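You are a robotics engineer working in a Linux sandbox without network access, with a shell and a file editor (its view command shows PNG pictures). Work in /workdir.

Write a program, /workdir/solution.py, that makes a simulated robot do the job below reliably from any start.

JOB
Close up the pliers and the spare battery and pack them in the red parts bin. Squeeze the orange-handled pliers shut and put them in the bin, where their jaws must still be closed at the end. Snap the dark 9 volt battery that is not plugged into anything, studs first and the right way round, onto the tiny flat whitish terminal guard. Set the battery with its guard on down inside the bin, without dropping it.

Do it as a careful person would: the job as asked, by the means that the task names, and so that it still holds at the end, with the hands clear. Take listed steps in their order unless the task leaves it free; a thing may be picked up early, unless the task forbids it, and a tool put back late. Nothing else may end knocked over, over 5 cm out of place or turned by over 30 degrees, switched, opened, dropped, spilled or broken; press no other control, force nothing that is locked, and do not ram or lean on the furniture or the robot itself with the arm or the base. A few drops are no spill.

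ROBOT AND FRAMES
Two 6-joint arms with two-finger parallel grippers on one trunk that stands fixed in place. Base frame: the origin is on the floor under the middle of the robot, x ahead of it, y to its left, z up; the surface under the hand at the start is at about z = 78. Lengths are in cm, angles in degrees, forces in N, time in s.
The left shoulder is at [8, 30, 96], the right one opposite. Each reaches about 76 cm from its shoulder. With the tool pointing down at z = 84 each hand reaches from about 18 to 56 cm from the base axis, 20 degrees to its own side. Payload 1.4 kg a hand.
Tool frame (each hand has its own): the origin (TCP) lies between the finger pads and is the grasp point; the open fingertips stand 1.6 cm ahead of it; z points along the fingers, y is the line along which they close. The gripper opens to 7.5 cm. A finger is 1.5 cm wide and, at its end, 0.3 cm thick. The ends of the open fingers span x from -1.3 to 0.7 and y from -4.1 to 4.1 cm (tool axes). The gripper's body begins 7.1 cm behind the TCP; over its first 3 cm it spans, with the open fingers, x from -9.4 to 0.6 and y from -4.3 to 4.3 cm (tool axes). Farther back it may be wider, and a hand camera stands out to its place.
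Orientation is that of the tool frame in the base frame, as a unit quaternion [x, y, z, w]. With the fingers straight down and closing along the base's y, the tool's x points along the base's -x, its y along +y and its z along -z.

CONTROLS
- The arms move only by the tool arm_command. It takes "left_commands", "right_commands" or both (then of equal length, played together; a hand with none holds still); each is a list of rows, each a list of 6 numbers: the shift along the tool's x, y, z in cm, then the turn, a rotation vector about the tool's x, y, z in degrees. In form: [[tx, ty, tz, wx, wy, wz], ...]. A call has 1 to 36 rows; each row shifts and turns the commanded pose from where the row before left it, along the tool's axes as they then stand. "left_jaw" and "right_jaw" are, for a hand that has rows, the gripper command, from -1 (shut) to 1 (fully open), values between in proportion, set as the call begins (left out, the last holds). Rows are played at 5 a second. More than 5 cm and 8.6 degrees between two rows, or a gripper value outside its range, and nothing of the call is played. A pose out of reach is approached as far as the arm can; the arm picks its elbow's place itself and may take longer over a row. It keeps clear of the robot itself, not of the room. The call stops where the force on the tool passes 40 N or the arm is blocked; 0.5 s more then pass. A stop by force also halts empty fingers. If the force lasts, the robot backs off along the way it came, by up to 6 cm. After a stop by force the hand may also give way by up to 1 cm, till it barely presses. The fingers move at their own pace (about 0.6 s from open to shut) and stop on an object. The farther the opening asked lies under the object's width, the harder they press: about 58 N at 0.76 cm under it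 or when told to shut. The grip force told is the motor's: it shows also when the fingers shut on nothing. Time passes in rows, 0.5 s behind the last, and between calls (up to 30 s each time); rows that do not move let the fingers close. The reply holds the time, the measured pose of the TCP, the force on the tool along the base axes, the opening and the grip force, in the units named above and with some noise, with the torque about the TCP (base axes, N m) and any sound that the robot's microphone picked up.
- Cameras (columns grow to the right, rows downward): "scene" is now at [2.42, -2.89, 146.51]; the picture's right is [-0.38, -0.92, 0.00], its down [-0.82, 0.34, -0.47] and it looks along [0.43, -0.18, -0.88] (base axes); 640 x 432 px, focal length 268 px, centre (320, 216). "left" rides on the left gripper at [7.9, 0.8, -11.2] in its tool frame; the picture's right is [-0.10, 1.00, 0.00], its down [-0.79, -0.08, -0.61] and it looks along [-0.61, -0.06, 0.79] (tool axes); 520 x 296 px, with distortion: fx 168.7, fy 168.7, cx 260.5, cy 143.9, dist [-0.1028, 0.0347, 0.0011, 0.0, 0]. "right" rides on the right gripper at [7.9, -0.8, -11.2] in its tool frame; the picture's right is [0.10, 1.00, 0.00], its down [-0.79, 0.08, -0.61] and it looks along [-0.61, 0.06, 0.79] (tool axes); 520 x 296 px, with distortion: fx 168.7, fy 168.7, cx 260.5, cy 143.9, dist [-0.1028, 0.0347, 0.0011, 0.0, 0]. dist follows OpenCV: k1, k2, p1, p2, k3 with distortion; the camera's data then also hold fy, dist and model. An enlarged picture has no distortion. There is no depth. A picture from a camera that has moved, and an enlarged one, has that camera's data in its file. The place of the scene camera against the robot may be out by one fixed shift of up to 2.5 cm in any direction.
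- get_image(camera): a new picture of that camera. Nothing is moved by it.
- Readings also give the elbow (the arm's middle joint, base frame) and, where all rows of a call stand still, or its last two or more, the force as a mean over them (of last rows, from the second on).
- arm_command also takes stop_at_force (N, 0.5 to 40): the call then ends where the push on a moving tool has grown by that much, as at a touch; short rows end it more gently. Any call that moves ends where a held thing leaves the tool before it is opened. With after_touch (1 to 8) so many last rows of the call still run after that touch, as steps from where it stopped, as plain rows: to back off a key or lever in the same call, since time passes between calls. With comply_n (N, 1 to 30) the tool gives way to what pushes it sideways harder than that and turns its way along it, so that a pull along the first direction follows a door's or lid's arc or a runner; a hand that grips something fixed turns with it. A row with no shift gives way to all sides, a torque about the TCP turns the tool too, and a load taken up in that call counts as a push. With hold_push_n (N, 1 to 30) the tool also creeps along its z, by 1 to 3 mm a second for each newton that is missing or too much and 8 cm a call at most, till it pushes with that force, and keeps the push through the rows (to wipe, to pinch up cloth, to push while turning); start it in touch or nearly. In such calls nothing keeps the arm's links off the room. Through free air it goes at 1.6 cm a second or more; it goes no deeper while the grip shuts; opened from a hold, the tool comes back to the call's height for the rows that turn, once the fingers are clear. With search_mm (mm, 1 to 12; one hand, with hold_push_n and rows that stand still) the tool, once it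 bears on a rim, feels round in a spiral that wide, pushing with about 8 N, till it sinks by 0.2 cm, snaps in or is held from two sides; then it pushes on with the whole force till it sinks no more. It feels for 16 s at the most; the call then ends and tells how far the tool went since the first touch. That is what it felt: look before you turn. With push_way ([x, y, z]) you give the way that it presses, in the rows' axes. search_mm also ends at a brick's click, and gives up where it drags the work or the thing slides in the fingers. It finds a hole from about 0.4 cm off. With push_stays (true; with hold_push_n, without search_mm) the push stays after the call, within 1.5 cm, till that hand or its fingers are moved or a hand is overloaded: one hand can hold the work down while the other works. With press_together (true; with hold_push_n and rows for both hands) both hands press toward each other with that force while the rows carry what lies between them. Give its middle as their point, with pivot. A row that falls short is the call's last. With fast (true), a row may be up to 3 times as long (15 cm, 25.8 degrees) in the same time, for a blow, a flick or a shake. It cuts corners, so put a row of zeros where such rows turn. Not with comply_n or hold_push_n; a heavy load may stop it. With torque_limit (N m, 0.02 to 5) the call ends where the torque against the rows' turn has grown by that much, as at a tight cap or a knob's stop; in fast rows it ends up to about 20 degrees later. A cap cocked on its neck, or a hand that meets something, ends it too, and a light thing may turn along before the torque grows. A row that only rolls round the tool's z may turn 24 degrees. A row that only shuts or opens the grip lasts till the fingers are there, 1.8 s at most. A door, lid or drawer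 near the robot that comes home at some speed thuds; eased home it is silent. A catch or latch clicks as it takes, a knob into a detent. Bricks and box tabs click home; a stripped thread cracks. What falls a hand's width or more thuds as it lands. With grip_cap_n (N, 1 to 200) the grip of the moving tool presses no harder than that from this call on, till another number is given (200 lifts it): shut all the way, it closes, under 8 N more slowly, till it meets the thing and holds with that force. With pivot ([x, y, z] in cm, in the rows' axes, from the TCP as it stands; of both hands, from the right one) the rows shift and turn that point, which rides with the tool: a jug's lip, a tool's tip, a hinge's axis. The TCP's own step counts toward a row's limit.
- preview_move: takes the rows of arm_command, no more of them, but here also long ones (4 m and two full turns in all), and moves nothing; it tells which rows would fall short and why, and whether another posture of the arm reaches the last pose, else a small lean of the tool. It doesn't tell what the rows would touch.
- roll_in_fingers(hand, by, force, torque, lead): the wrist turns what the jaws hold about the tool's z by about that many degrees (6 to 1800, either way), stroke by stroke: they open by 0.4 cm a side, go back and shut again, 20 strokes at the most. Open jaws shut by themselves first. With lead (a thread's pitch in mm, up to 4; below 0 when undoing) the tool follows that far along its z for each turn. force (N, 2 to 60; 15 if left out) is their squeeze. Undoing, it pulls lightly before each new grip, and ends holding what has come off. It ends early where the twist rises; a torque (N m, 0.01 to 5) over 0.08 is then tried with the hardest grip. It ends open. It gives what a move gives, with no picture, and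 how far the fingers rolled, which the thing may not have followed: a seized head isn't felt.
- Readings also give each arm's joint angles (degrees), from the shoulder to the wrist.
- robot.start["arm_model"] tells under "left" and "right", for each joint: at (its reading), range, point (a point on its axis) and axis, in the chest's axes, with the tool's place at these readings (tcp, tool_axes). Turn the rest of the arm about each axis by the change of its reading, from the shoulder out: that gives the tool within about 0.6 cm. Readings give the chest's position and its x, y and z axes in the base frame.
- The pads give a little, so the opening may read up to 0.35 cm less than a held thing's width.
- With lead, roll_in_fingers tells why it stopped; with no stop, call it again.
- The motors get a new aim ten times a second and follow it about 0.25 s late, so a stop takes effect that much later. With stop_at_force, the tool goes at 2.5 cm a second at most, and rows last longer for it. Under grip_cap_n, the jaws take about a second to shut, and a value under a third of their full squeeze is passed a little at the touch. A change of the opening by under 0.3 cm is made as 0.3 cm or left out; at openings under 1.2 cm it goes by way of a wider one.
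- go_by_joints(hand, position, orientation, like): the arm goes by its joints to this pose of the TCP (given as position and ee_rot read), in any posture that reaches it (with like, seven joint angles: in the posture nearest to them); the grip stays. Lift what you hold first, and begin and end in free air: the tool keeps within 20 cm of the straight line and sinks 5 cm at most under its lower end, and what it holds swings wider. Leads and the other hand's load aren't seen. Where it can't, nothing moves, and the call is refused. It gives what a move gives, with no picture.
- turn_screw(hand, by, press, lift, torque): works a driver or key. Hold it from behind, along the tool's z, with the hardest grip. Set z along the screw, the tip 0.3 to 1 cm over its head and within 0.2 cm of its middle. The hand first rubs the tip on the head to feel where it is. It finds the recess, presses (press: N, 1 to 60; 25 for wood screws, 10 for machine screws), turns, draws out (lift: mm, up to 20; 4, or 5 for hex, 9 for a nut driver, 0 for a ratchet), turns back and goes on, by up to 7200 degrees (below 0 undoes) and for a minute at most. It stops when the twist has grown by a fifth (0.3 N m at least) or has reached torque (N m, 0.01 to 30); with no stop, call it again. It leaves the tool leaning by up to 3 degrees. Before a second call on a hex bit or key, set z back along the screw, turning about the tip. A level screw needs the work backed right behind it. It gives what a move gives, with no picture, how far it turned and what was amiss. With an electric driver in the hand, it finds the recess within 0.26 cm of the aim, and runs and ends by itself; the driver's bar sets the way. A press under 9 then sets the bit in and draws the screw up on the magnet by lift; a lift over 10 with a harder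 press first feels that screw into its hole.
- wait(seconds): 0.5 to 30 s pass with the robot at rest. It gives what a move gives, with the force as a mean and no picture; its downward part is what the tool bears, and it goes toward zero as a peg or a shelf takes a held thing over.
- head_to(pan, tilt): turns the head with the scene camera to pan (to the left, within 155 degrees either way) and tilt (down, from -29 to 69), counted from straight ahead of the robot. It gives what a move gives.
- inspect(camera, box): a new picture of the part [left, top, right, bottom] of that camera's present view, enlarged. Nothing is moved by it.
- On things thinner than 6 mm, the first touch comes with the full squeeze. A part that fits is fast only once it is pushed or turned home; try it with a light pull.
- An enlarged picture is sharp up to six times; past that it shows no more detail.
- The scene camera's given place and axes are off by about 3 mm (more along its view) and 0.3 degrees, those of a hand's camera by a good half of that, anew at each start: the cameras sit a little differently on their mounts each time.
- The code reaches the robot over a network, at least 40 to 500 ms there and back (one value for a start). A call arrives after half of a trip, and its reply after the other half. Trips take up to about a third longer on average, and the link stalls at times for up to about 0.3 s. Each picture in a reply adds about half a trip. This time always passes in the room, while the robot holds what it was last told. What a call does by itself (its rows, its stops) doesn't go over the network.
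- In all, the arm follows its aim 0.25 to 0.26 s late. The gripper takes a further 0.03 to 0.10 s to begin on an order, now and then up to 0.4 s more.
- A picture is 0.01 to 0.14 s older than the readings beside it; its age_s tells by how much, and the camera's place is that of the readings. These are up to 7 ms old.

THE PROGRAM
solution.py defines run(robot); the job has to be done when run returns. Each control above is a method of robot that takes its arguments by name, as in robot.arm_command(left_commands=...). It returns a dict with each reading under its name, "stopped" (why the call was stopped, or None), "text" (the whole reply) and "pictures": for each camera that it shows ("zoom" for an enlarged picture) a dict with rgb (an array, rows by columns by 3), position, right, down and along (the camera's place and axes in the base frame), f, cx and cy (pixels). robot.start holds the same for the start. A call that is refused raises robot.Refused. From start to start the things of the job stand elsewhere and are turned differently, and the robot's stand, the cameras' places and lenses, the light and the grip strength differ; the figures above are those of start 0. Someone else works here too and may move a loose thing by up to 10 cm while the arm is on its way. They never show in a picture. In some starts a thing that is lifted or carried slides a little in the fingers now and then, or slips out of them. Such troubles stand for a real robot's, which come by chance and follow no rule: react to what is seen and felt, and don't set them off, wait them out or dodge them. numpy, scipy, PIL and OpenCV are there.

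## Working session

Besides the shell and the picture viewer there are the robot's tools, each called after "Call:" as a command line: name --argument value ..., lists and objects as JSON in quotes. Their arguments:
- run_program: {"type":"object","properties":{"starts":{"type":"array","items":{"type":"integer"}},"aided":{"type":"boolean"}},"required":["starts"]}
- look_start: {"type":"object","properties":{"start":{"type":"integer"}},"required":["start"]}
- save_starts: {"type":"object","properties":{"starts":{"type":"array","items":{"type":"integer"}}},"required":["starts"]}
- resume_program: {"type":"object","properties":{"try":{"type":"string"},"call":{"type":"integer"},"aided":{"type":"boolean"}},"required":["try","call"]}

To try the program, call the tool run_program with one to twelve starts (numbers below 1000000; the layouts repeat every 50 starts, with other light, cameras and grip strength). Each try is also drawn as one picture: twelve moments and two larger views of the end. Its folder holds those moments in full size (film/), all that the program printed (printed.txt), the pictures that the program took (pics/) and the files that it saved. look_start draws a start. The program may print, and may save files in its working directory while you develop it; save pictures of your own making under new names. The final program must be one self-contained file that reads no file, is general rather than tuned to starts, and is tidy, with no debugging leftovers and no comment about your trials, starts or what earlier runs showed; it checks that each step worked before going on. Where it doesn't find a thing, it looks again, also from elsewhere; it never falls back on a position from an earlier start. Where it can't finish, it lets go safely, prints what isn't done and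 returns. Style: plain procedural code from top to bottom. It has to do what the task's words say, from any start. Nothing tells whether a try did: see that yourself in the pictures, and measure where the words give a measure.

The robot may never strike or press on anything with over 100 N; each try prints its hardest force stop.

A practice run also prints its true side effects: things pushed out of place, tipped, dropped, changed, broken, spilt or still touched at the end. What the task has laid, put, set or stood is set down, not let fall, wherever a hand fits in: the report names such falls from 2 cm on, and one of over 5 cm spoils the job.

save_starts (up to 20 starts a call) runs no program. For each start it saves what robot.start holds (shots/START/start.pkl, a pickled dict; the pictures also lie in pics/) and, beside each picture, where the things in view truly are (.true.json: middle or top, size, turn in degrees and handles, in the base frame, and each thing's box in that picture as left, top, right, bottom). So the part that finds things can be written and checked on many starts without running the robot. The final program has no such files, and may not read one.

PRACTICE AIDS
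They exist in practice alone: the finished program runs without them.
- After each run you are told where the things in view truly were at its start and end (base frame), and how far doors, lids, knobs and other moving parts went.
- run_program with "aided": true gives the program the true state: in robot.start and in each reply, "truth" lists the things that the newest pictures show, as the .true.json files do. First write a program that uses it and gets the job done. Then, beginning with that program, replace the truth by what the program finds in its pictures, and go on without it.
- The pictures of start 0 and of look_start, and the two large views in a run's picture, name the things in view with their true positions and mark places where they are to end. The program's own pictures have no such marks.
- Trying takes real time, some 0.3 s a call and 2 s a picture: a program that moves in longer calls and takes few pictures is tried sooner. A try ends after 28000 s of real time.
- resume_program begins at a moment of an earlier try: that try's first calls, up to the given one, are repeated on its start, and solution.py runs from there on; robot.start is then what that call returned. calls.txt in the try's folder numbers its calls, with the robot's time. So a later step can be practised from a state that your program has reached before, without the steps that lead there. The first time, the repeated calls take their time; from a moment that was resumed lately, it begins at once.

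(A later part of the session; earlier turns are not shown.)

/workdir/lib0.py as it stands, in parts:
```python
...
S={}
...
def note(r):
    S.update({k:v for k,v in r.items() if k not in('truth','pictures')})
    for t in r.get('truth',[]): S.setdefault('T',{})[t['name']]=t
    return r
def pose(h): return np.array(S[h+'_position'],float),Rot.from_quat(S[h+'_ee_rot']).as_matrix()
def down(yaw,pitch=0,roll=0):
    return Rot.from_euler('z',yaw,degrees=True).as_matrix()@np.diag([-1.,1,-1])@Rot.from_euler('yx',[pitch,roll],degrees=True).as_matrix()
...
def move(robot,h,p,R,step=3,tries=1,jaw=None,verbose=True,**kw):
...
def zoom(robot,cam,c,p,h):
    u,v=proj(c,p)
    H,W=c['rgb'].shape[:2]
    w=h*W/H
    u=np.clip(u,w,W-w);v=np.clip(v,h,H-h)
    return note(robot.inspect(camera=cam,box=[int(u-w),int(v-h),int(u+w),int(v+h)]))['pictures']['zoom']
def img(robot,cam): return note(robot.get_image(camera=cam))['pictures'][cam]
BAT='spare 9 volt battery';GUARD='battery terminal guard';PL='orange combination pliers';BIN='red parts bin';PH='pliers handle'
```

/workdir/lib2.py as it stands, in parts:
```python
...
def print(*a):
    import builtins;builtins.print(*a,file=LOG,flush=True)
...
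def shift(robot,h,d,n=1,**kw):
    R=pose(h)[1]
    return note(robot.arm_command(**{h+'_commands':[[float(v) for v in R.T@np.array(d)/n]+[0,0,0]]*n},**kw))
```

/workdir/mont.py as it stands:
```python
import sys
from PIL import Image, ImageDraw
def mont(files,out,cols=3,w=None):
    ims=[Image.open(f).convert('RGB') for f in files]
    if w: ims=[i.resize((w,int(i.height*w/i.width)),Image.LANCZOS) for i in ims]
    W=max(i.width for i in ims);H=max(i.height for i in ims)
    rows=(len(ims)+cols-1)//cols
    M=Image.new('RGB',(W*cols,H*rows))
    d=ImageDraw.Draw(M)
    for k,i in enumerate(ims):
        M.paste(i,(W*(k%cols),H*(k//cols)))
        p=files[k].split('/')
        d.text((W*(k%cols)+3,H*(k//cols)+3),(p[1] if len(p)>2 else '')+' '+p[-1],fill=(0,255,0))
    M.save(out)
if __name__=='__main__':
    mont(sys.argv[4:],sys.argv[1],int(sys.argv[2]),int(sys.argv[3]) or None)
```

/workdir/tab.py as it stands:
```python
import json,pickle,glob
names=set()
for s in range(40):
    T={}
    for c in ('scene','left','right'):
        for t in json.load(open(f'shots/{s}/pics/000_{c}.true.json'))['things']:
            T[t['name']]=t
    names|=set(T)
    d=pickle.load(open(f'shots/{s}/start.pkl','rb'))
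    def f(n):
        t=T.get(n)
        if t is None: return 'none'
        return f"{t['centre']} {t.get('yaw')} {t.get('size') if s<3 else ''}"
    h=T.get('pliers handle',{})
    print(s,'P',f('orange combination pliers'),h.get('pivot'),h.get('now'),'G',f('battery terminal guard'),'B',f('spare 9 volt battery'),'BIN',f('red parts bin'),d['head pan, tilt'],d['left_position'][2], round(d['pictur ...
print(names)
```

```bash
cd /workdir && cat lib0.py lib1.py lib2.py && cat e6.py && python3 tab.py
```

```text
import numpy as np, json, pickle, cv2
from scipy.spatial.transform import Rotation as Rot
np.set_printoptions(precision=2,suppress=True,linewidth=160)
S={}
def proj(c,p):
    d=np.array(p)-c['position']
    z=d@c['along']
    return np.array([c['cx']+c['f']*(d@c['right'])/z,c['cy']+c['f']*(d@c['down'])/z])
def note(r):
    S.update({k:v for k,v in r.items() if k not in('truth','pictures')})
    for t in r.get('truth',[]): S.setdefault('T',{})[t['name']]=t
    return r
def pose(h): return np.array(S[h+'_position'],float),Rot.from_quat(S[h+'_ee_rot']).as_matrix()
def down(yaw,pitch=0,roll=0):
    return Rot.from_euler('z',yaw,degrees=True).as_matrix()@np.diag([-1.,1,-1])@Rot.from_euler('yx',[pitch,roll],degrees=True).as_matrix()
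def rows_to(p0,R0,p1,R1,step=3,ang=7,nmin=1):
    rv=Rot.from_matrix(R0.T@R1).as_rotvec(degrees=True)
    n=int(max(nmin,np.ceil(np.linalg.norm(p1-p0)/step),np.ceil(np.linalg.norm(rv)/ang)))
    rows=[];R=R0
    dR=Rot.from_rotvec(rv/n,degrees=True).as_matrix()
    for i in range(n):
        rows.append([float(v) for v in list(R.T@(p1-p0)/n)+list(rv/n)]);R=R@dR
    return rows
def move(robot,h,p,R,step=3,tries=1,jaw=None,verbose=True,**kw):
    p=np.array(p,float)
    for k in range(tries):
        p0,R0=pose(h)
        rows=rows_to(p0,R0,p,R,step)
        for i in range(0,len(rows),36):
            a={h+'_commands':rows[i:i+36]}
            if jaw is not None:a[h+'_jaw']=jaw
            r=note(robot.arm_command(**a,**kw))
        p0,R0=pose(h)
        if verbose: print(h,'to',p,'err',p0-p,Rot.from_matrix(R0@R.T).as_rotvec(degrees=True),'F',S[h+'_contact_force'],r['stopped'],'t',S['clock'])
    return r
def zoom(robot,cam,c,p,h):
    u,v=proj(c,p)
    H,W=c['rgb'].shape[:2]
    w=h*W/H
    u=np.clip(u,w,W-w);v=np.clip(v,h,H-h)
    return note(robot.inspect(camera=cam,box=[int(u-w),int(v-h),int(u+w),int(v+h)]))['pictures']['zoom']
def img(robot,cam): return note(robot.get_image(camera=cam))['pictures'][cam]
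BAT='spare 9 volt battery';GUARD='battery terminal guard';PL='orange combination pliers';BIN='red parts bin';PH='pliers handle'
SIDE={'left':1,'right':-1}
def ik(h,p,R):
    w=p-16.63*R[:,2]-4.4*R[:,0]-[6,30*SIDE[h],96]
    a=np.arctan2(w[1],w[0])
    L=Rot.from_euler('z',-a).as_matrix()@R
    z=L[:,2]
    side=np.arcsin(np.clip(z[1],-1,1));pitch=np.arctan2(-z[2],z[0])
    r=np.hypot(w[0],w[1])-2-7.4*np.cos(pitch);v=w[2]+7.4*np.sin(pitch)
    d=np.hypot(r,v)
    bend=np.arccos(np.clip((d*d-26.4**2-25.23**2)/(2*26.4*25.23),-1,1))
    up=np.arctan2(v,r)+np.arctan2(25.23*np.sin(bend),26.4+25.23*np.cos(bend))
    q2=90-np.degrees(up);q3=np.degrees(bend)+13.76
    q4=np.degrees(pitch)-q2-(q3-90)
    B=Rot.from_euler('YZ',[pitch,side]).as_matrix()@np.array([[0,0,1.],[0,1,0],[-1,0,0]])
    M=B.T@L
    roll=np.degrees(np.arctan2(M[1,0],M[0,0]))
    return np.array([np.degrees(a),q2,q3,q4,np.degrees(side),roll]),d
def okik(h,p,R):
    q,d=ik(h,np.array(p,float),R)
    return d<50.8 and abs(q[3])<84 and abs(q[4])<80 and abs(q[5])<112 and q[2]<170
LOG=open('log.txt','w')
def print(*a):
    import builtins;builtins.print(*a,file=LOG,flush=True)
def tr(n):
    t=S['T'][n];return {k:t[k] for k in ('centre','yaw','tilt','now','foot_top_z') if k in t}
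def st(h): return f"{pose(h)[0]} gap {S[h+'_finger_gap']} gf {S[h+'_gripper_force']} F {S[h+'_contact_force']} M {S[h+'_moment']} t {S['clock']} {S['stopped']}"
def shift(robot,h,d,n=1,**kw):
    R=pose(h)[1]
    return note(robot.arm_command(**{h+'_commands':[[float(v) for v in R.T@np.array(d)/n]+[0,0,0]]*n},**kw))
def Rz(a): return Rot.from_euler('z',a,degrees=True).as_matrix()
def run(robot):
    note(robot.start)
    T=S['T'];D={}
    note(robot.head_to(pan=10,tilt=57))
    sc=img(robot,'scene');h='left'
    cl=img(robot,h)
    def grab(n,p,hh=25,scene=False):
        P,R=pose(h);c=dict(cl);c['position']=P+R@[7.9,.8,-11.25];c['right']=R@[-.1,1,0];c['down']=R@[-.79,-.08,-.61];c['along']=R@[-.61,-.06,.79]
        D[n]=(zoom(robot,h,c,p,hh),pickle.loads(pickle.dumps(S)))
        if scene:D[n+'s']=(zoom(robot,'scene',sc,p,36),pickle.loads(pickle.dumps(S)))
    b=np.array(T[BAT]['centre']);g=np.array(T[GUARD]['centre'])
    R=down(0,-25)
    move(robot,h,b+[-2,0,7],R,tries=1,jaw=0.6)
    grab('b0',b,35)
    move(robot,h,b+[0,0,1.5],R,tries=3)
    grab('b1',b,30)
    shift(robot,h,[0,0,0],4,left_jaw=-1);print(st(h),tr(BAT))
    move(robot,h,b+[0,0,6],R,tries=1)
    grab('b2',pose(h)[0]-[0,0,1.5],30)
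    dy=(T[GUARD]['yaw']-T[BAT]['yaw']+180)%360-180
    R=Rz(dy)@R
    move(robot,h,[g[0],g[1],86],R,tries=2);print(st(h),tr(BAT))
    grab('g0',g+[0,0,3],45,True)
    for z in (83.0,81.4):
      for k in range(4):
        p,R=pose(h)
        e=np.array([g[0],g[1],z])-T[BAT]['centre']
        move(robot,h,p+e,Rz((T[GUARD]['yaw']-T[BAT]['yaw']+180)%360-180)@R);print(tr(BAT),tr(GUARD))
      grab('g%d'%z,g+[0,0,2],30,True)
    r=shift(robot,h,[0,0,-1.5],10,stop_at_force=4);print('touch',st(h),tr(BAT),tr(GUARD))
    grab('t',g+[0,0,2],30,True)
    r=shift(robot,h,[0,0,0],15,hold_push_n=25,push_way=[float(v) for v in pose(h)[1].T@[0,0,-1]]);print('press',st(h),tr(BAT),tr(GUARD));print(r['text'])
    grab('p',g+[0,0,2],30,True)
    shift(robot,h,[0,0,4],4);print(st(h),tr(BAT),tr(GUARD))
    grab('l',pose(h)[0]-[0,0,2],30,True)
    pickle.dump(D,open('data.pkl','wb'))
0 P [32.5, -18.9, 78.9] -66.0 [20.3, 5.8, 1.8] [33.0, -23.3, 78.9] 30.0 G [35.0, 15.4, 78.3] 137.0 [3.0, 2.0, 0.6] B [48.0, 20.0, 80.3] -90.0 [2.6, 1.7, 4.6] BIN [50.0, -7.0, 84.2] 0.0 [15.0, 23.5, 12.5] [-22.4, 62.1] 88.54 268 168.7
1 P [36.5, -14.1, 78.9] -100.0 [20.3, 5.8, 1.8] [34.5, -18.1, 78.9] 30.0 G [41.7, 16.2, 78.3] 106.0 [3.0, 2.0, 0.6] B [53.0, 20.0, 80.3] -90.0 [2.6, 1.7, 4.6] BIN [52.6, -3.9, 84.2] 180.0 [15.0, 23.5, 12.5] [-5.4, 60.6] 88.55 324 168.7
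2 P [34.8, -15.1, 78.9] -32.0 [20.3, 5.8, 1.8] [37.7, -18.4, 78.9] 30.0 G [48.8, 21.9, 78.3] -33.0 [3.0, 2.0, 0.6] B [53.0, 25.0, 80.3] -90.0 [2.6, 1.7, 4.6] BIN [55.0, -2.0, 84.2] 0.0 [15.0, 23.5, 12.5] [-19.1, 50.6] 88.55 252 168.7
3 P [36.8, -23.0, 78.9] -86.0  [35.8, -27.3, 78.9] 30.0 G [48.4, -1.7, 78.3] 179.0  B [58.0, 15.0, 80.3] -90.0  BIN [59.6, -6.5, 84.2] 3.0  [-21.0, 47.4] 88.51 255 168.7
4 P [42.8, -25.1, 78.9] -108.0  [40.3, -28.8, 78.9] 30.0 G [46.6, -2.2, 78.3] -14.0  B [58.0, 15.0, 80.3] -90.0  BIN [59.6, -13.8, 84.2] 0.0  [-9.4, 47.7] 88.55 264 168.7
5 P [48.9, -28.1, 78.9] -150.0  [44.6, -29.1, 78.9] 30.0 G [44.9, 9.8, 78.3] 46.0  B [58.0, 20.0, 80.3] -90.0  BIN [59.5, -4.9, 84.2] 8.0  [1.4, 58.9] 88.73 255 168.7
6 P [38.0, -33.5, 78.9] -104.0  [35.8, -37.3, 78.9] 30.0 G [26.3, 9.6, 78.3] -159.0  B [48.0, 15.0, 80.3] -90.0  BIN [50.0, -9.5, 84.2] 178.0  [0.2, 64.5] 88.59 242 168.7
7 P [39.0, -17.2, 78.9] -106.0  [36.6, -20.9, 78.9] 30.0 G [44.0, 10.8, 78.3] -63.0  B [53.0, 20.0, 80.3] -90.0  BIN [55.0, -7.0, 84.2] 0.0  [-20.2, 65.6] 88.57 276 168.7
8 P [35.1, -16.3, 78.9] -46.0  [37.1, -20.2, 78.9] 30.0 G [36.7, 6.4, 78.3] -52.0  B [53.0, 20.0, 80.3] -90.0  BIN [54.3, -3.4, 84.2] -4.0  [-22.9, 61.9] 88.5 278 168.7
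9 P [35.7, -19.0, 78.9] -30.0  [38.7, -22.2, 78.9] 30.0 G [38.2, 7.2, 78.3] -5.0  B [53.0, 20.0, 80.3] -90.0  BIN [55.0, -7.0, 84.2] 0.0  [-12.9, 64.1] 88.58 251 168.7
10 P [38.4, -23.9, 78.9] -122.0  [35.1, -26.8, 78.9] 30.0 G [41.5, 14.8, 78.3] 60.0  B [58.0, 20.0, 80.3] -90.0  BIN [60.0, -7.0, 84.2] 0.0  [-12.4, 60.4] 88.59 309 168.7
11 P [41.2, -11.4, 78.9] -82.0  [40.5, -15.8, 78.9] 30.0 G [60.1, 12.5, 78.3] 157.0  B [63.0, 20.0, 80.3] -90.0  BIN [65.0, -7.0, 84.2] 0.0  [-3.5, 62.0] 88.48 251 168.7
12 P [37.0, -22.7, 78.9] -79.0  [36.6, -27.1, 78.9] 30.0 G [36.8, 5.4, 78.3] -140.0  B [53.0, 20.0, 80.3] -90.0  BIN [53.4, -11.2, 84.2] 178.0  [2.4, 58.6] 88.6 303 168.7
13 P [38.4, -17.1, 78.9] -70.0  [38.6, -21.5, 78.9] 30.0 G [42.5, 7.8, 78.3] 4.0  B [53.0, 15.0, 80.3] -90.0  BIN [55.0, -12.0, 84.2] 0.0  [-10.5, 55.5] 88.55 300 168.7
14 P [43.2, -13.1, 78.9] -98.0  [41.3, -17.1, 78.9] 30.0 G [38.5, 16.9, 78.3] 139.0  B [58.0, 20.0, 80.3] -90.0  BIN [60.0, -7.0, 84.2] 0.0  [-9.6, 61.9] 88.49 271 168.7
15 P [32.0, -17.8, 78.9] -135.0  [28.1, -19.9, 78.9] 30.0 G [44.5, 12.1, 78.3] 9.0  B [48.0, 20.0, 80.3] -90.0  BIN [50.0, -7.0, 84.2] 0.0  [-6.6, 67.5] 88.54 251 168.7
16 P [31.4, -13.5, 78.9] -43.0  [33.6, -17.3, 78.9] 30.0 G [34.0, 9.9, 78.3] 1.0  B [48.0, 20.0, 80.3] -90.0  BIN [50.0, -7.0, 84.2] 0.0  [-21.7, 60.4] 88.55 301 168.7
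17 P [34.3, -11.9, 78.9] -96.0  [32.6, -16.0, 78.9] 30.0 G [38.1, 3.5, 78.3] 115.0  B [53.0, 20.0, 80.3] -90.0  BIN [55.0, -7.0, 84.2] 0.0  [16.6, 57.5] 89.08 284 168.7
18 P [35.3, -14.1, 78.9] -93.0  [33.8, -18.3, 78.9] 30.0 G [39.6, 14.5, 78.3] -145.0  B [53.0, 20.0, 80.3] -90.0  BIN [54.1, -3.7, 84.2] -6.0  [-2.6, 63.5] 88.47 296 168.7
19 P [41.3, -15.8, 78.9] -90.0  [40.0, -20.0, 78.9] 30.0 G [34.7, 15.6, 78.3] -22.0  B [53.0, 20.0, 80.3] -90.0  BIN [55.3, -6.2, 84.2] 3.0  [6.1, 57.2] 88.5 315 168.7
20 P [34.4, -26.6, 78.9] -63.0  [35.2, -31.0, 78.9] 30.0 G [39.5, 7.0, 78.3] 180.0  B [53.0, 15.0, 80.3] -90.0  BIN [55.9, -11.7, 84.2] 180.0  [-26.6, 64.9] 88.47 284 168.7
21 P [33.4, -13.6, 78.9] -76.0  [33.1, -18.0, 78.9] 30.0 G [46.3, 16.8, 78.3] 8.0  B [53.0, 20.0, 80.3] -90.0  BIN [55.0, -7.0, 84.2] 0.0  [-6.9, 53.1] 88.52 246 168.7
22 P [37.4, -15.5, 78.9] -95.0  [35.8, -19.6, 78.9] 30.0 G [43.0, 4.3, 78.3] 51.0  B [53.0, 20.0, 80.3] -90.0  BIN [55.0, -7.0, 84.2] 0.0  [-19.1, 64.4] 88.56 301 168.7
23 P [39.4, -20.3, 78.9] -71.0  [39.6, -24.7, 78.9] 30.0 G [49.5, 8.2, 78.3] -129.0  B [58.0, 25.0, 80.3] -90.0  BIN [60.0, -2.0, 84.2] 0.0  [-16.6, 59.2] 88.52 315 168.7
24 P [40.6, -22.8, 78.9] -160.0  [36.2, -23.0, 78.9] 30.0 G [56.3, 9.4, 78.3] -151.0  B [58.0, 15.0, 80.3] -90.0  BIN [60.0, -12.0, 84.2] 0.0  [-4.3, 60.4] 88.55 331 168.7
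25 P [41.3, -11.4, 78.9] -90.0  [40.1, -15.7, 78.9] 30.0 G [38.1, 15.7, 78.3] 11.0  B [58.0, 25.0, 80.3] -90.0  BIN [57.7, -0.8, 84.2] 173.0  [15.1, 63.8] 88.55 274 168.7
26 P [38.4, -14.6, 78.9] -69.0  [38.8, -19.0, 78.9] 30.0 G [42.8, 13.2, 78.3] 42.0  B [58.0, 25.0, 80.3] -90.0  BIN [60.0, -2.0, 84.2] 0.0  [-1.5, 50.2] 88.55 282 168.7
27 P [39.2, -19.8, 78.9] -72.0  [39.3, -24.2, 78.9] 30.0 G [45.7, 20.3, 78.3] 36.0  B [53.0, 25.0, 80.3] -90.0  BIN [55.0, -2.0, 84.2] 0.0  [-6.2, 54.4] 88.61 289 168.7
28 P [42.0, -10.9, 78.9] -83.0  [41.3, -15.3, 78.9] 30.0 G [52.5, 18.5, 78.3] -153.0  B [58.0, 20.0, 80.3] -90.0  BIN [59.7, -1.8, 84.2] 172.0  [-21.9, 58.5] 88.56 283 168.7
29 P [41.4, -12.5, 78.9] -97.0  [39.7, -16.6, 78.9] 30.0 G [53.8, 11.8, 78.3] -54.0  B [58.0, 20.0, 80.3] -90.0  BIN [59.1, -4.3, 84.2] 10.0  [-3.8, 50.8] 88.56 270 168.7
30 P [39.5, -28.8, 78.9] -74.0  [39.5, -33.2, 78.9] 30.0 G [37.4, 11.9, 78.3] 56.0  B [58.0, 15.0, 80.3] -90.0  BIN [60.0, -12.0, 84.2] 0.0  [-20.2, 59.4] 88.43 250 168.7
31 P [35.4, -8.0, 78.9] -48.0  [37.3, -12.0, 78.9] 30.0 G [40.0, 15.1, 78.3] -157.0  B [53.0, 25.0, 80.3] -90.0  BIN [54.8, 10.3, 84.2] 0.0  [-1.6, 59.8] 88.68 317 168.7
32 P [33.1, -21.3, 78.9] -101.0  [31.1, -25.2, 78.9] 30.0 G [37.1, 5.9, 78.3] -77.0  B [48.0, 15.0, 80.3] -90.0  BIN [47.3, -10.6, 84.2] 0.0  [-17.8, 68.8] 89.13 260 168.7
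33 P [38.1, -19.4, 78.9] -79.0  [37.7, -23.8, 78.9] 30.0 G [52.8, 12.0, 78.3] -41.0  B [58.0, 20.0, 80.3] -90.0  BIN [59.0, -8.6, 84.2] 6.0  [-21.5, 48.5] 88.59 257 168.7
34 P [28.9, -28.5, 78.9] -128.0  [25.3, -31.1, 78.9] 30.0 G [37.0, 0.4, 78.3] -167.0  B [48.0, 15.0, 80.3] -90.0  BIN [49.1, -15.3, 84.2] -170.0  [-3.7, 59.8] 88.53 311 168.7
35 P [39.5, -7.2, 78.9] -90.0  [38.2, -11.4, 78.9] 30.0 G [48.4, 15.9, 78.3] -157.0  B [53.0, 25.0, 80.3] -90.0  BIN [55.0, -2.0, 84.2] 0.0  [6.0, 51.9] 88.57 259 168.7
36 P [35.2, -7.7, 78.9] -38.0  [37.7, -11.3, 78.9] 30.0 G [41.7, 7.3, 78.3] -134.0  B [53.0, 25.0, 80.3] -90.0  BIN [55.0, -2.0, 84.2] 0.0  [23.4, 57.4] 88.52 246 168.7
37 P [42.4, -13.6, 78.9] -67.0  [42.9, -18.0, 78.9] 30.0 G [58.0, 12.2, 78.3] 144.0  B [63.0, 20.0, 80.3] -90.0  BIN [63.9, -8.0, 84.2] 176.0  [9.5, 50.7] 88.52 309 168.7
38 P [35.4, -10.1, 78.9] -45.0  [37.5, -14.0, 78.9] 30.0 G [42.3, 4.2, 78.3] 91.0  B [53.0, 20.0, 80.3] -90.0  BIN [55.0, -7.0, 84.2] 0.0  [5.0, 64.7] 88.52 253 168.7
39 P [34.3, -9.7, 78.9] -116.0  [31.3, -13.0, 78.9] 30.0 G [46.1, 12.1, 78.3] -6.0  B [53.0, 25.0, 80.3] -90.0  BIN [55.0, -2.0, 84.2] 0.0  [-11.5, 52.0] 89.16 252 168.7
{'white switch third rocker', 'battery terminal guard', 'tall blue housing', 'orange combination pliers', 'short red wire', 'dark blue cable', 'white switch first rocker', 'spare 9 volt battery', 'dark red cable', 'white triple switch', 'white switch second rocker', 'white cable', 'red parts bin', 'single-stripped blue lead', 'light blue cable', 'clear-handled screwdriver', 'white triple socket', 'pliers handle', 'single-stripped white lead', 'cream surface socket'}
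```

View /workdir/start0/pics/000_scene.png

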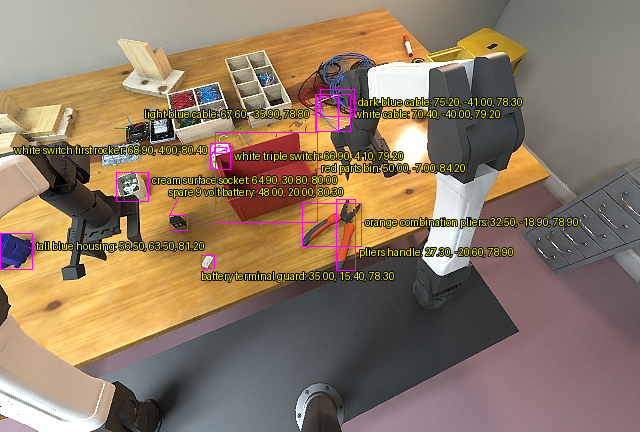

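```bash
cd /workdir && ls runs runs/010_start12 runs/010_start12/pics runs/008_start9/pics && cat runs/010_start12/log.txt | head -50; python3 mont.py v/a.png 3 520 shots/3/pics/000_scene.png shots/11/pics/000_scene.png shots/31/pics/000_scene.png shots/16/pics/000_scene.png shots/23/pics/000_scene.png shots/29/pics/000_scene.png
```

```text
runs:
002_start1
004_start0
005_start1
006_start16
006_start8
007_start9
008_start9
009_start9
010_start12

runs/008_start9/pics:
000_left.json
000_left.png
000_right.json
000_right.png
000_scene.json
000_scene.png
002_scene.json
002_scene.png
007_right.json
007_right.png
010_zoom.json
010_zoom.png
014_zoom.json
014_zoom.png
017_zoom.json
017_zoom.png
021_zoom.json
021_zoom.png
024_zoom.json
024_zoom.png
031_left.json
031_left.png
032_zoom.json
032_zoom.png
036_zoom.json
036_zoom.png
039_zoom.json
039_zoom.png
041_zoom.json
041_zoom.png
043_zoom.json
043_zoom.png

runs/010_start12:
calls.txt
data.pkl
film
film.png
log.txt
pics
printed.txt
solution.py

runs/010_start12/pics:
000_left.json
000_left.png
000_right.json
000_right.png
000_scene.json
000_scene.png
002_scene.json
002_scene.png
003_left.json
003_left.png
005_zoom.json
005_zoom.png
010_zoom.json
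010_zoom.png
013_zoom.json
013_zoom.png
017_zoom.json
017_zoom.png
018_zoom.json
018_zoom.png
024_zoom.json
024_zoom.png
025_zoom.json
025_zoom.png
030_zoom.json
030_zoom.png
031_zoom.json
031_zoom.png
034_zoom.json
034_zoom.png
035_zoom.json
035_zoom.png
038_zoom.json
038_zoom.png
039_zoom.json
039_zoom.png
041_zoom.json
041_zoom.png
042_zoom.json
042_zoom.png
left to [51.  20.  87.3] err [-0.37  0.3   0.12] [-0.06  0.51 -0.25] F [-2.4, 0.9, -0.2] None t 3.9
left to [53.  20.  81.8] err [ 0.18 -0.31  0.23] [-0.25 -0.54  0.06] F [-6.9, 1.9, 1.3] None t 5.5
left to [53.  20.  81.8] err [ 0.19 -0.12  0.17] [-0.16 -0.41  0.2 ] F [-3.8, 0.0, 1.1] None t 6.5
left to [53.  20.  81.8] err [ 0.04  0.11 -0.04] [ 0.22 -0.07  0.05] F [-7.9, 1.5, 0.6] None t 7.5
[53.06 20.04 81.62] gap 2.6 gf 53.9 F [-0.4, 0.3, 1.1] M [-0.01, 0.0, -0.04] t 9.7 None {'centre': [53.1, 20.4, 80.4], 'yaw': -88.0, 'tilt': 3, 'foot_top_z': [78.0, 82.8]}
left to [53.  20.  86.3] err [-0.55  0.18 -1.35] [ 0.61  1.93 -0.1 ] F [0.4, -0.2, -3.2] None t 10.8
left to [36.8  5.4 86. ] err [0.55 0.21 0.21] [ 0.16 -0.75  0.49] F [-0.9, 0.2, -1.0] None t 13.5
left to [36.8  5.4 86. ] err [0.01 0.1  0.05] [ 0.11 -0.25  0.03] F [4.6, -2.2, -0.2] None t 14.6
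[36.81  5.5  86.05] gap 2.58 gf 53.2 F [4.6, -2.2, -0.2] M [0.04, 0.04, 0.03] t 14.6 None {'centre': [37.2, 6.6, 84.6], 'yaw': -140.0, 'tilt': 2, 'foot_top_z': [82.2, 86.9]}
left to [36.41  4.3  84.45] err [ 0.2  -0.33  1.  ] [-1.28 -1.01 -0.58] F [0.6, 2.8, 1.8] None t 16.2
{'centre': [37.1, 5.1, 84.0], 'yaw': -141.0, 'tilt': 2, 'foot_top_z': [81.6, 86.4]} {'centre': [36.8, 5.4, 78.3], 'yaw': -140.0, 'tilt': 0, 'foot_top_z': [78.0, 78.6]}
left to [36.31  4.27 84.45] err [-0.16 -0.03 -0.16] [ 0.23  0.65 -0.09] F [0.2, 1.0, 1.6] None t 17.1
{'centre': [36.6, 5.4, 82.9], 'yaw': -140.0, 'tilt': 1, 'foot_top_z': [80.5, 85.2]} {'centre': [36.8, 5.4, 78.3], 'yaw': -140.0, 'tilt': 0, 'foot_top_z': [78.0, 78.6]}
left to [36.35  4.24 84.39] err [-0.22  0.07 -0.24] [ 0.12  0.19 -0.12] F [-2.0, 1.5, 0.1] None t 18.1
{'centre': [36.6, 5.4, 82.7], 'yaw': -140.0, 'tilt': 1, 'foot_top_z': [80.4, 85.1]} {'centre': [36.8, 5.4, 78.3], 'yaw': -140.0, 'tilt': 0, 'foot_top_z': [78.0, 78.6]}
left to [36.33  4.31 84.45] err [-0.04  0.06 -0.2 ] [-0.03  0.05  0.25] F [-4.8, 2.6, -0.4] None t 19.0
{'centre': [36.6, 5.4, 82.8], 'yaw': -140.0, 'tilt': 1, 'foot_top_z': [80.4, 85.2]} {'centre': [36.8, 5.4, 78.3], 'yaw': -140.0, 'tilt': 0, 'foot_top_z': [78.0, 78.6]}
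left to [36.39  4.47 82.85] err [ 0.21 -0.31  0.56] [-0.25 -0.53  0.01] F [-0.1, 0.1, 0.5] None t 20.6
{'centre': [37.0, 5.1, 82.0], 'yaw': -141.0, 'tilt': 1, 'foot_top_z': [79.6, 84.3]} {'centre': [36.8, 5.4, 78.3], 'yaw': -140.0, 'tilt': 0, 'foot_top_z': [78.0, 78.6]}
left to [36.4   4.46 82.81] err [-0.11  0.04 -0.07] [ 0.4   0.24 -0.56] F [0.7, -0.8, 1.3] None t 21.6
{'centre': [36.6, 5.5, 81.3], 'yaw': -140.0, 'tilt': 2, 'foot_top_z': [78.9, 83.7]} {'centre': [36.8, 5.4, 78.3], 'yaw': -140.0, 'tilt': 0, 'foot_top_z': [78.0, 78.6]}
left to [36.49  4.4  82.84] err [-0.28  0.17 -0.37] [0.11 0.22 0.03] F [-2.3, 1.6, 1.1] None t 22.5
{'centre': [36.6, 5.5, 81.1], 'yaw': -140.0, 'tilt': 2, 'foot_top_z': [78.7, 83.4]} {'centre': [36.8, 5.4, 78.3], 'yaw': -140.0, 'tilt': 0, 'foot_top_z': [78.0, 78.6]}
left to [36.41  4.47 82.77] err [ 0.1  -0.07  0.02] [-0.17 -0.29  0.13] F [-4.6, 2.7, -0.1] None t 23.4
{'centre': [36.8, 5.4, 81.4], 'yaw': -140.0, 'tilt': 1, 'foot_top_z': [79.0, 83.7]} {'centre': [36.8, 5.4, 78.3], 'yaw': -140.0, 'tilt': 0, 'foot_top_z': [78.0, 78.6]}
touch [36.61  4.27 82.34] gap 2.56 gf 51.6 F [-0.2, -0.1, -0.6] M [-0.03, 0.03, -0.03] t 26.3 stopped in row 7 (left hand): the force on the tool changed by as much as was asked; the commanded pose now lies on the row's line, as far along as the tool got {'centre': [37.0, 5.3, 80.9], 'yaw': -140.0, 'tilt': 1, 'foot_top_z': [78.5, 83.2]} {'centre': [37.0, 5.3, 78.3], 'yaw': -141.0, 'tilt': 0, 'foot_top_z': [78.0, 78.6]}
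press [39.34  1.86 81.94] gap 2.54 gf 50.7 F [-5.4, 4.1, 23.1] M [0.44, 0.54, 0.03] t 30.8 None {'centre': [39.9, 2.8, 80.7], 'yaw': -141.0, 'tilt': 3, 'foot_top_z': [78.4, 83.1]} {'centre': [40.0, 2.8, 78.3], 'yaw': -142.0, 'tilt': 0, 'foot_top_z': [78.0, 78.6]}
clock: 30.8
left_position: [39.34, 1.86, 81.94]
left_ee_rot: [0.413, 0.862, -0.12, 0.27]
left_contact_force: [-5.4, 4.1, 23.1]
left_mean force: [-3.49, 2.73, 17.06]
left_moment: [0.44, 0.54, 0.03]
left_finger_gap: 2.54
left_gripper_force: 50.7
left_joint angles: [38.9, 26.5, 0.0, 114.8, 4.7, 84.0, -10.4]
left_elbow: [16.69, 21.4, 119.6]
right_position: [39.69, -30.06, 88.46]
right_ee_rot: [0.001, 1.0, 0.004, 0.0]
right_contact_force: [0.5, -0.6, 0.6]
right_mean force: [0.09, -0.13, -0.01]
right_moment: [0.0, -0.01, 0.01]
right_finger_gap: 7.5
right_gripper_force: 0.1
right_joint angles: [-0.2, 26.7, 0.0, 93.4, 59.9, 89.6, -0.2]
right_elbow: [19.91, -30.1, 119.61]
left joints allow a turn about the tool's z of: [110.0, -130.0]
chest position: [-0.03, 0.0, 96.0]
chest axes: [[1.0, 0.0, 0.0004], [0.0, 1.0, -0.0001], [-0.0004, 0.0001, 1.0]]
head pan, tilt: [10.0, 56.9]
```

View /workdir/v/a.png

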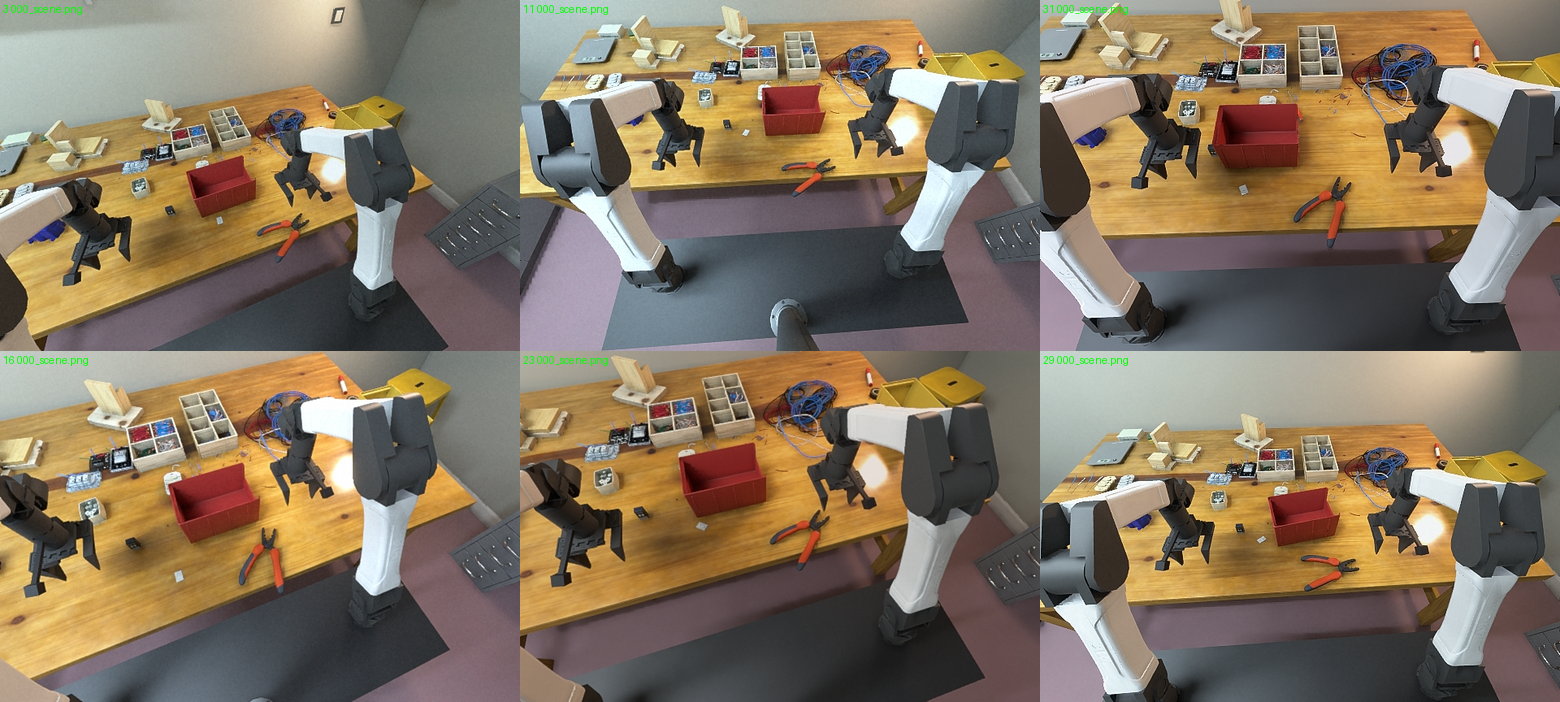

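```bash
cd /workdir && python3 mont.py v/b.png 3 520 runs/010_start12/pics/{005,010,013,017,024,030,034,038,041}_zoom.png; python3 mont.py v/c.png 3 520 runs/008_start9/pics/{010,014,017,021,024,032,036,039,041}_zoom.png; cat e4.py
```

```text
def run(robot):
    note(robot.start)
    T=S['T'];D={}
    note(robot.head_to(pan=10,tilt=57))
    sc=img(robot,'scene')
    b=np.array(T[BAT]['centre'])
    move(robot,'right',[34,-22,97],down(45,-20),tries=1)
    Rr=down(90,-62)
    print(ik('right',np.array([33,-6,101]),Rr))
    move(robot,'right',[33,-6,101],Rr,tries=2)
    c=img(robot,'right')
    def grab(n,p,h=60):
        D[n]=(zoom(robot,'right',c,p,h),dict(S))
    for n,R,j in (('side',down(0),1),('side2',down(0),-1),('front',down(90),1),('front2',down(90),-0.3),('front3',down(90),-1)):
        p=np.array([37,24,86.]) if n[:4]=='side' else np.array([33,24,86.])
        move(robot,'left',p,R,tries=2,jaw=j,verbose=False)
        grab(n,p-R[:,2]*10,55)
    R=down(0,-20)
    move(robot,'left',b+[0,0,7],R,tries=2,jaw=0.6)
    move(robot,'left',b+[0,0,1.3],R,tries=2)
    note(robot.arm_command(left_commands=[[0]*6]*3,left_jaw=-1))
    cl=img(robot,'left');D['held']=(zoom(robot,'left',cl,b,30),dict(S))
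    print(S['left_finger_gap'],S['left_gripper_force'],S['T'][BAT])
    move(robot,'left',b+[0,0,7],R,tries=1)
    for k,(yaw,pit) in enumerate(((0,-20),(-45,-20),(-90,-20),(-90,-60))):
        p=np.array([33,8,102 if k<3 else 100])
        move(robot,'left',p,down(yaw,pit),tries=1)
        print(S['left_finger_gap'],S['left_gripper_force'])
        grab('bat%d'%k,p+pose('left')[1][:,2]*2,30)
    pickle.dump(D,open('data.pkl','wb'))
```

View /workdir/v/b.png

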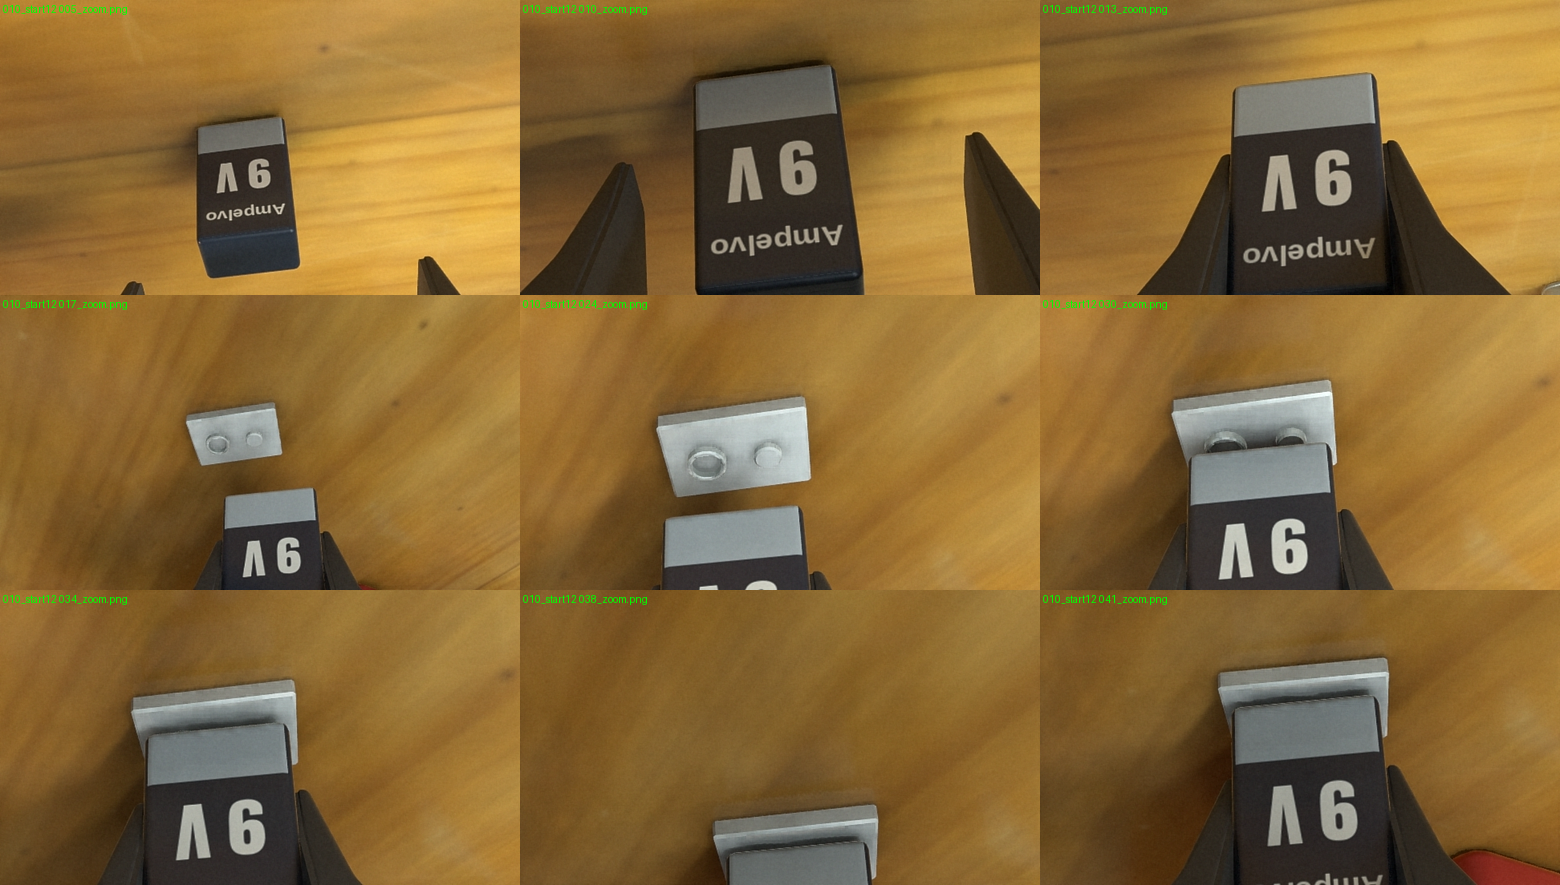

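View /workdir/v/c.png

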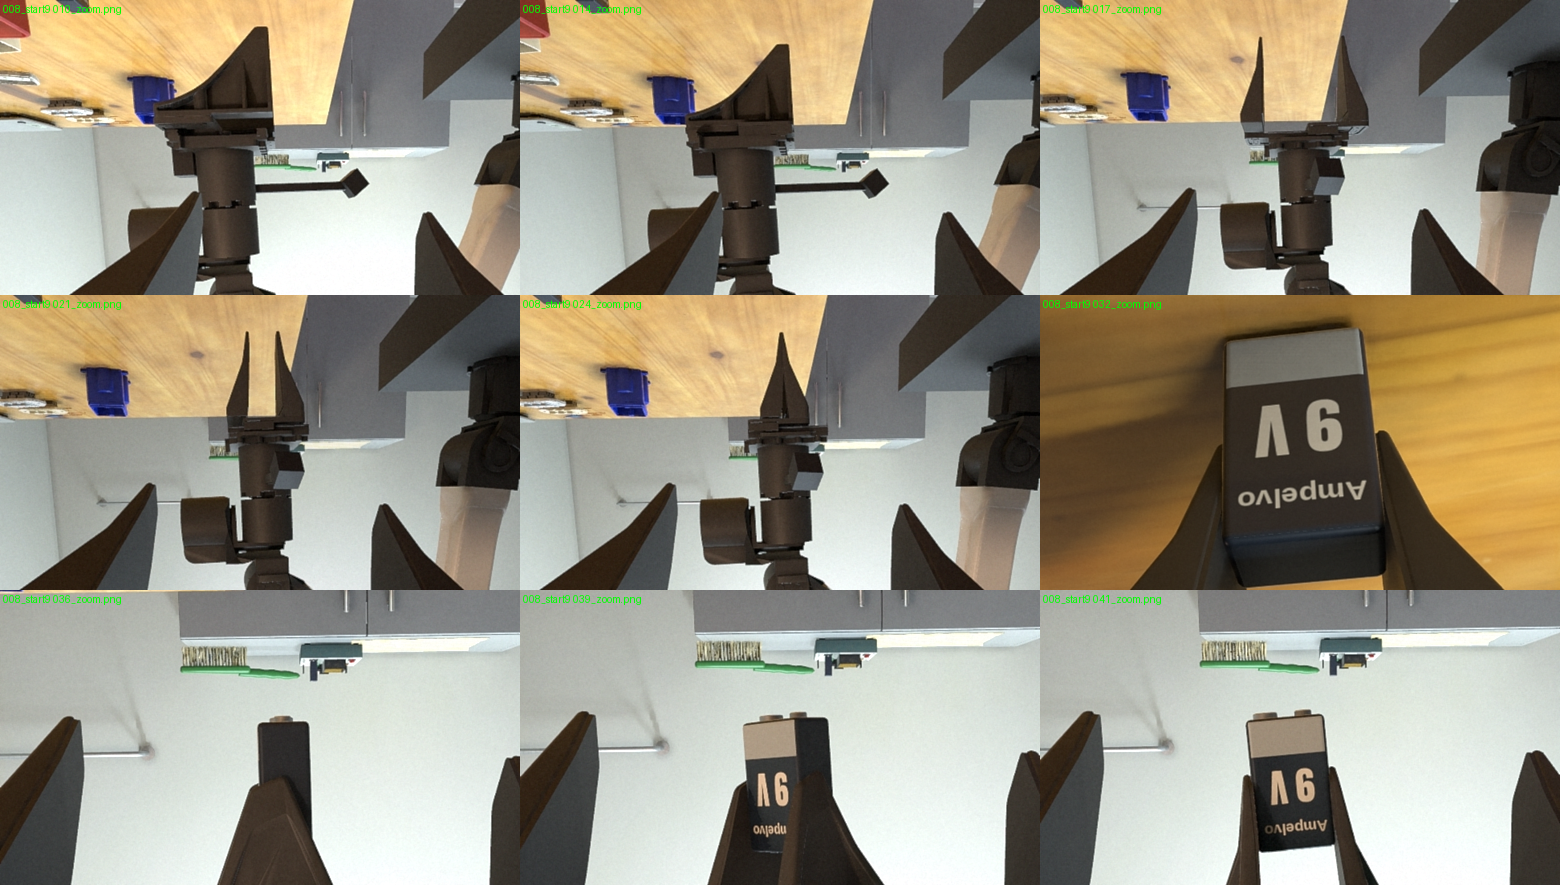

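```bash
cd /workdir && cat > e7.py <<'E'
def run(robot):
    note(robot.start)
    T=S['T'];D={}
    note(robot.head_to(pan=10,tilt=57))
    sc=img(robot,'scene');h='left'
    cl=img(robot,h)
    def grab(n,p,hh=25):
        P,R=pose(h);c=dict(cl);c['position']=P+R@[7.9,.8,-11.25];c['right']=R@[-.1,1,0];c['down']=R@[-.79,-.08,-.61];c['along']=R@[-.61,-.06,.79]
        D[n]=(zoom(robot,h,c,p,hh),pickle.loads(pickle.dumps(S)))
    b=np.array(T[BAT]['centre'])
    for k,(dist,ht,yaw,pit) in enumerate(((21,5.5,0,58),(21,4,0,58),(21,3.2,0,58),(21,4,-25,58))):
        R=down(yaw,-pit)
        cam=np.array([b[0]-dist*np.cos(np.radians(yaw)),b[1]-dist*np.sin(np.radians(yaw)),78+ht])
        p=cam-R@[7.9,.8,-11.25]
        if k==0: move(robot,h,p+[0,0,5],R,tries=1)
        move(robot,h,p,R,tries=2)
        grab('low%d'%k,b,30)
    pickle.dump(D,open('data.pkl','wb'))
    move(robot,h,pose(h)[0]+[0,0,6],R,tries=1)
    R=down(-30,-25);p=np.array([40,14,87.])
    move(robot,h,p,R,tries=3)
    note(robot.wait(seconds=10));p=pose(h)[0];p0=p.copy()
    for d in ([0,0,3],[0,0,-3],[2,0,0],[-2,0,0],[0,2,0],[0,-2,0]):
        p=p+d;shift(robot,h,d,2);t0=S['clock'];print('step',d,'err',pose(h)[0]-p,S[h+'_joint angles'])
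        for w in (.5,.5,1,2,4,8):
            note(robot.wait(seconds=w));print('   %.1f'%(S['clock']-t0),pose(h)[0]-p,S[h+'_joint angles'])
    for d in ([0,0,-.15],[.1,0,0],[0,.1,0],[0,0,.15]):
        for k in range(10):
            p=p+d;shift(robot,h,d,1);print('small',d,pose(h)[0]-p)
E
cat lib0.py lib1.py lib2.py e7.py > solution.py
```

```text
(no output)
```

Call:
run_program --starts '[8]' --aided true

```text
start 8: the program ran to its end; ended at 193 s after 103 calls; force stops 0; side effects: none; picture: runs/011_start8/film.png
truly, at the start (base frame, cm): pliers handle middle [30.8, -19.7, 78.9], turned to 30.0 degrees (shut 0.0, open 30.0); orange combination pliers middle [35.1, -16.3, 78.9], turned -46.0 degrees; battery terminal guard middle [36.7, 6.4, 78.3], turned -52.0 degrees; spare 9 volt battery middle [53.0, 20.0, 80.3], turned -90.0 degrees; short red wire middle [59.5, -26.6, 78.2], turned -116.0 degrees; cream surface socket middle [69.9, 30.8, 80.0], turned -84.0 degrees; red parts bin middle [54.3, -3.4, 84.2], turned -4.0 degrees; light blue cable middle [72.6, -35.9, 78.8]; white cable middle [75.4, -40.0, 79.2]; white switch third rocker middle [70.0, 4.2, 80.4], turned to 7.0 degrees (shut -7.0, open 7.0); tall blue housing middle [61.5, 63.5, 81.2], turned -104.0 degrees; white switch second rocker middle [71.9, 4.1, 80.4], turned to 7.0 degrees (shut -7.0, open 7.0); white triple switch middle [71.9, 4.1, 79.2], turned -93.0 degrees; dark blue cable middle [80.2, -41.0, 78.3]; white switch first rocker middle [73.9, 4.0, 80.4], turned to -7.0 degrees (shut -7.0, open 7.0)
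truly, at the end (base frame, cm): pliers handle middle [30.8, -19.7, 78.9], turned to 30.0 degrees (shut 0.0, open 30.0); orange combination pliers middle [35.1, -16.3, 78.9], turned -46.0 degrees; battery terminal guard middle [36.7, 6.4, 78.3], turned -52.0 degrees; spare 9 volt battery middle [53.0, 20.0, 80.3], turned -90.0 degrees; short red wire middle [59.5, -26.6, 78.2], turned -116.0 degrees; red parts bin middle [54.3, -3.4, 84.2], turned -4.0 degrees; white switch third rocker middle [70.0, 4.2, 80.4], turned to 7.0 degrees (shut -7.0, open 7.0); white switch second rocker middle [71.9, 4.1, 80.4], turned to 7.0 degrees (shut -7.0, open 7.0); cream surface socket middle [69.9, 30.8, 80.0], turned -84.0 degrees; white triple switch middle [71.9, 4.1, 79.2], turned -93.0 degrees; single-stripped white lead middle [71.5, -1.3, 78.2], turned -168.0 degrees; light blue cable middle [72.6, -35.9, 78.8]; white switch first rocker middle [73.9, 4.0, 80.4], turned to -7.0 degrees (shut -7.0, open 7.0); white cable middle [75.4, -40.0, 79.2]; single-stripped blue lead middle [76.2, -3.0, 78.2], turned 179.0 degrees; dark blue cable middle [80.2, -41.0, 78.3]
truly, parts that move: pliers handle turns from 0 (shut) to 30 (open) degrees: 30 at the start, 30 to 30 on the way, 30 at the end; white switch third rocker turns from -7 (shut) to 7 (open) degrees: 7 at the start, 7 to 7 on the way, 7 at the end; white switch second rocker turns from -7 (shut) to 7 (open) degrees: 7 at the start, 7 to 7 on the way, 7 at the end; white switch first rocker turns from -7 (shut) to 7 (open) degrees: -7 at the start, -7 to -7 on the way, -7 at the end
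```

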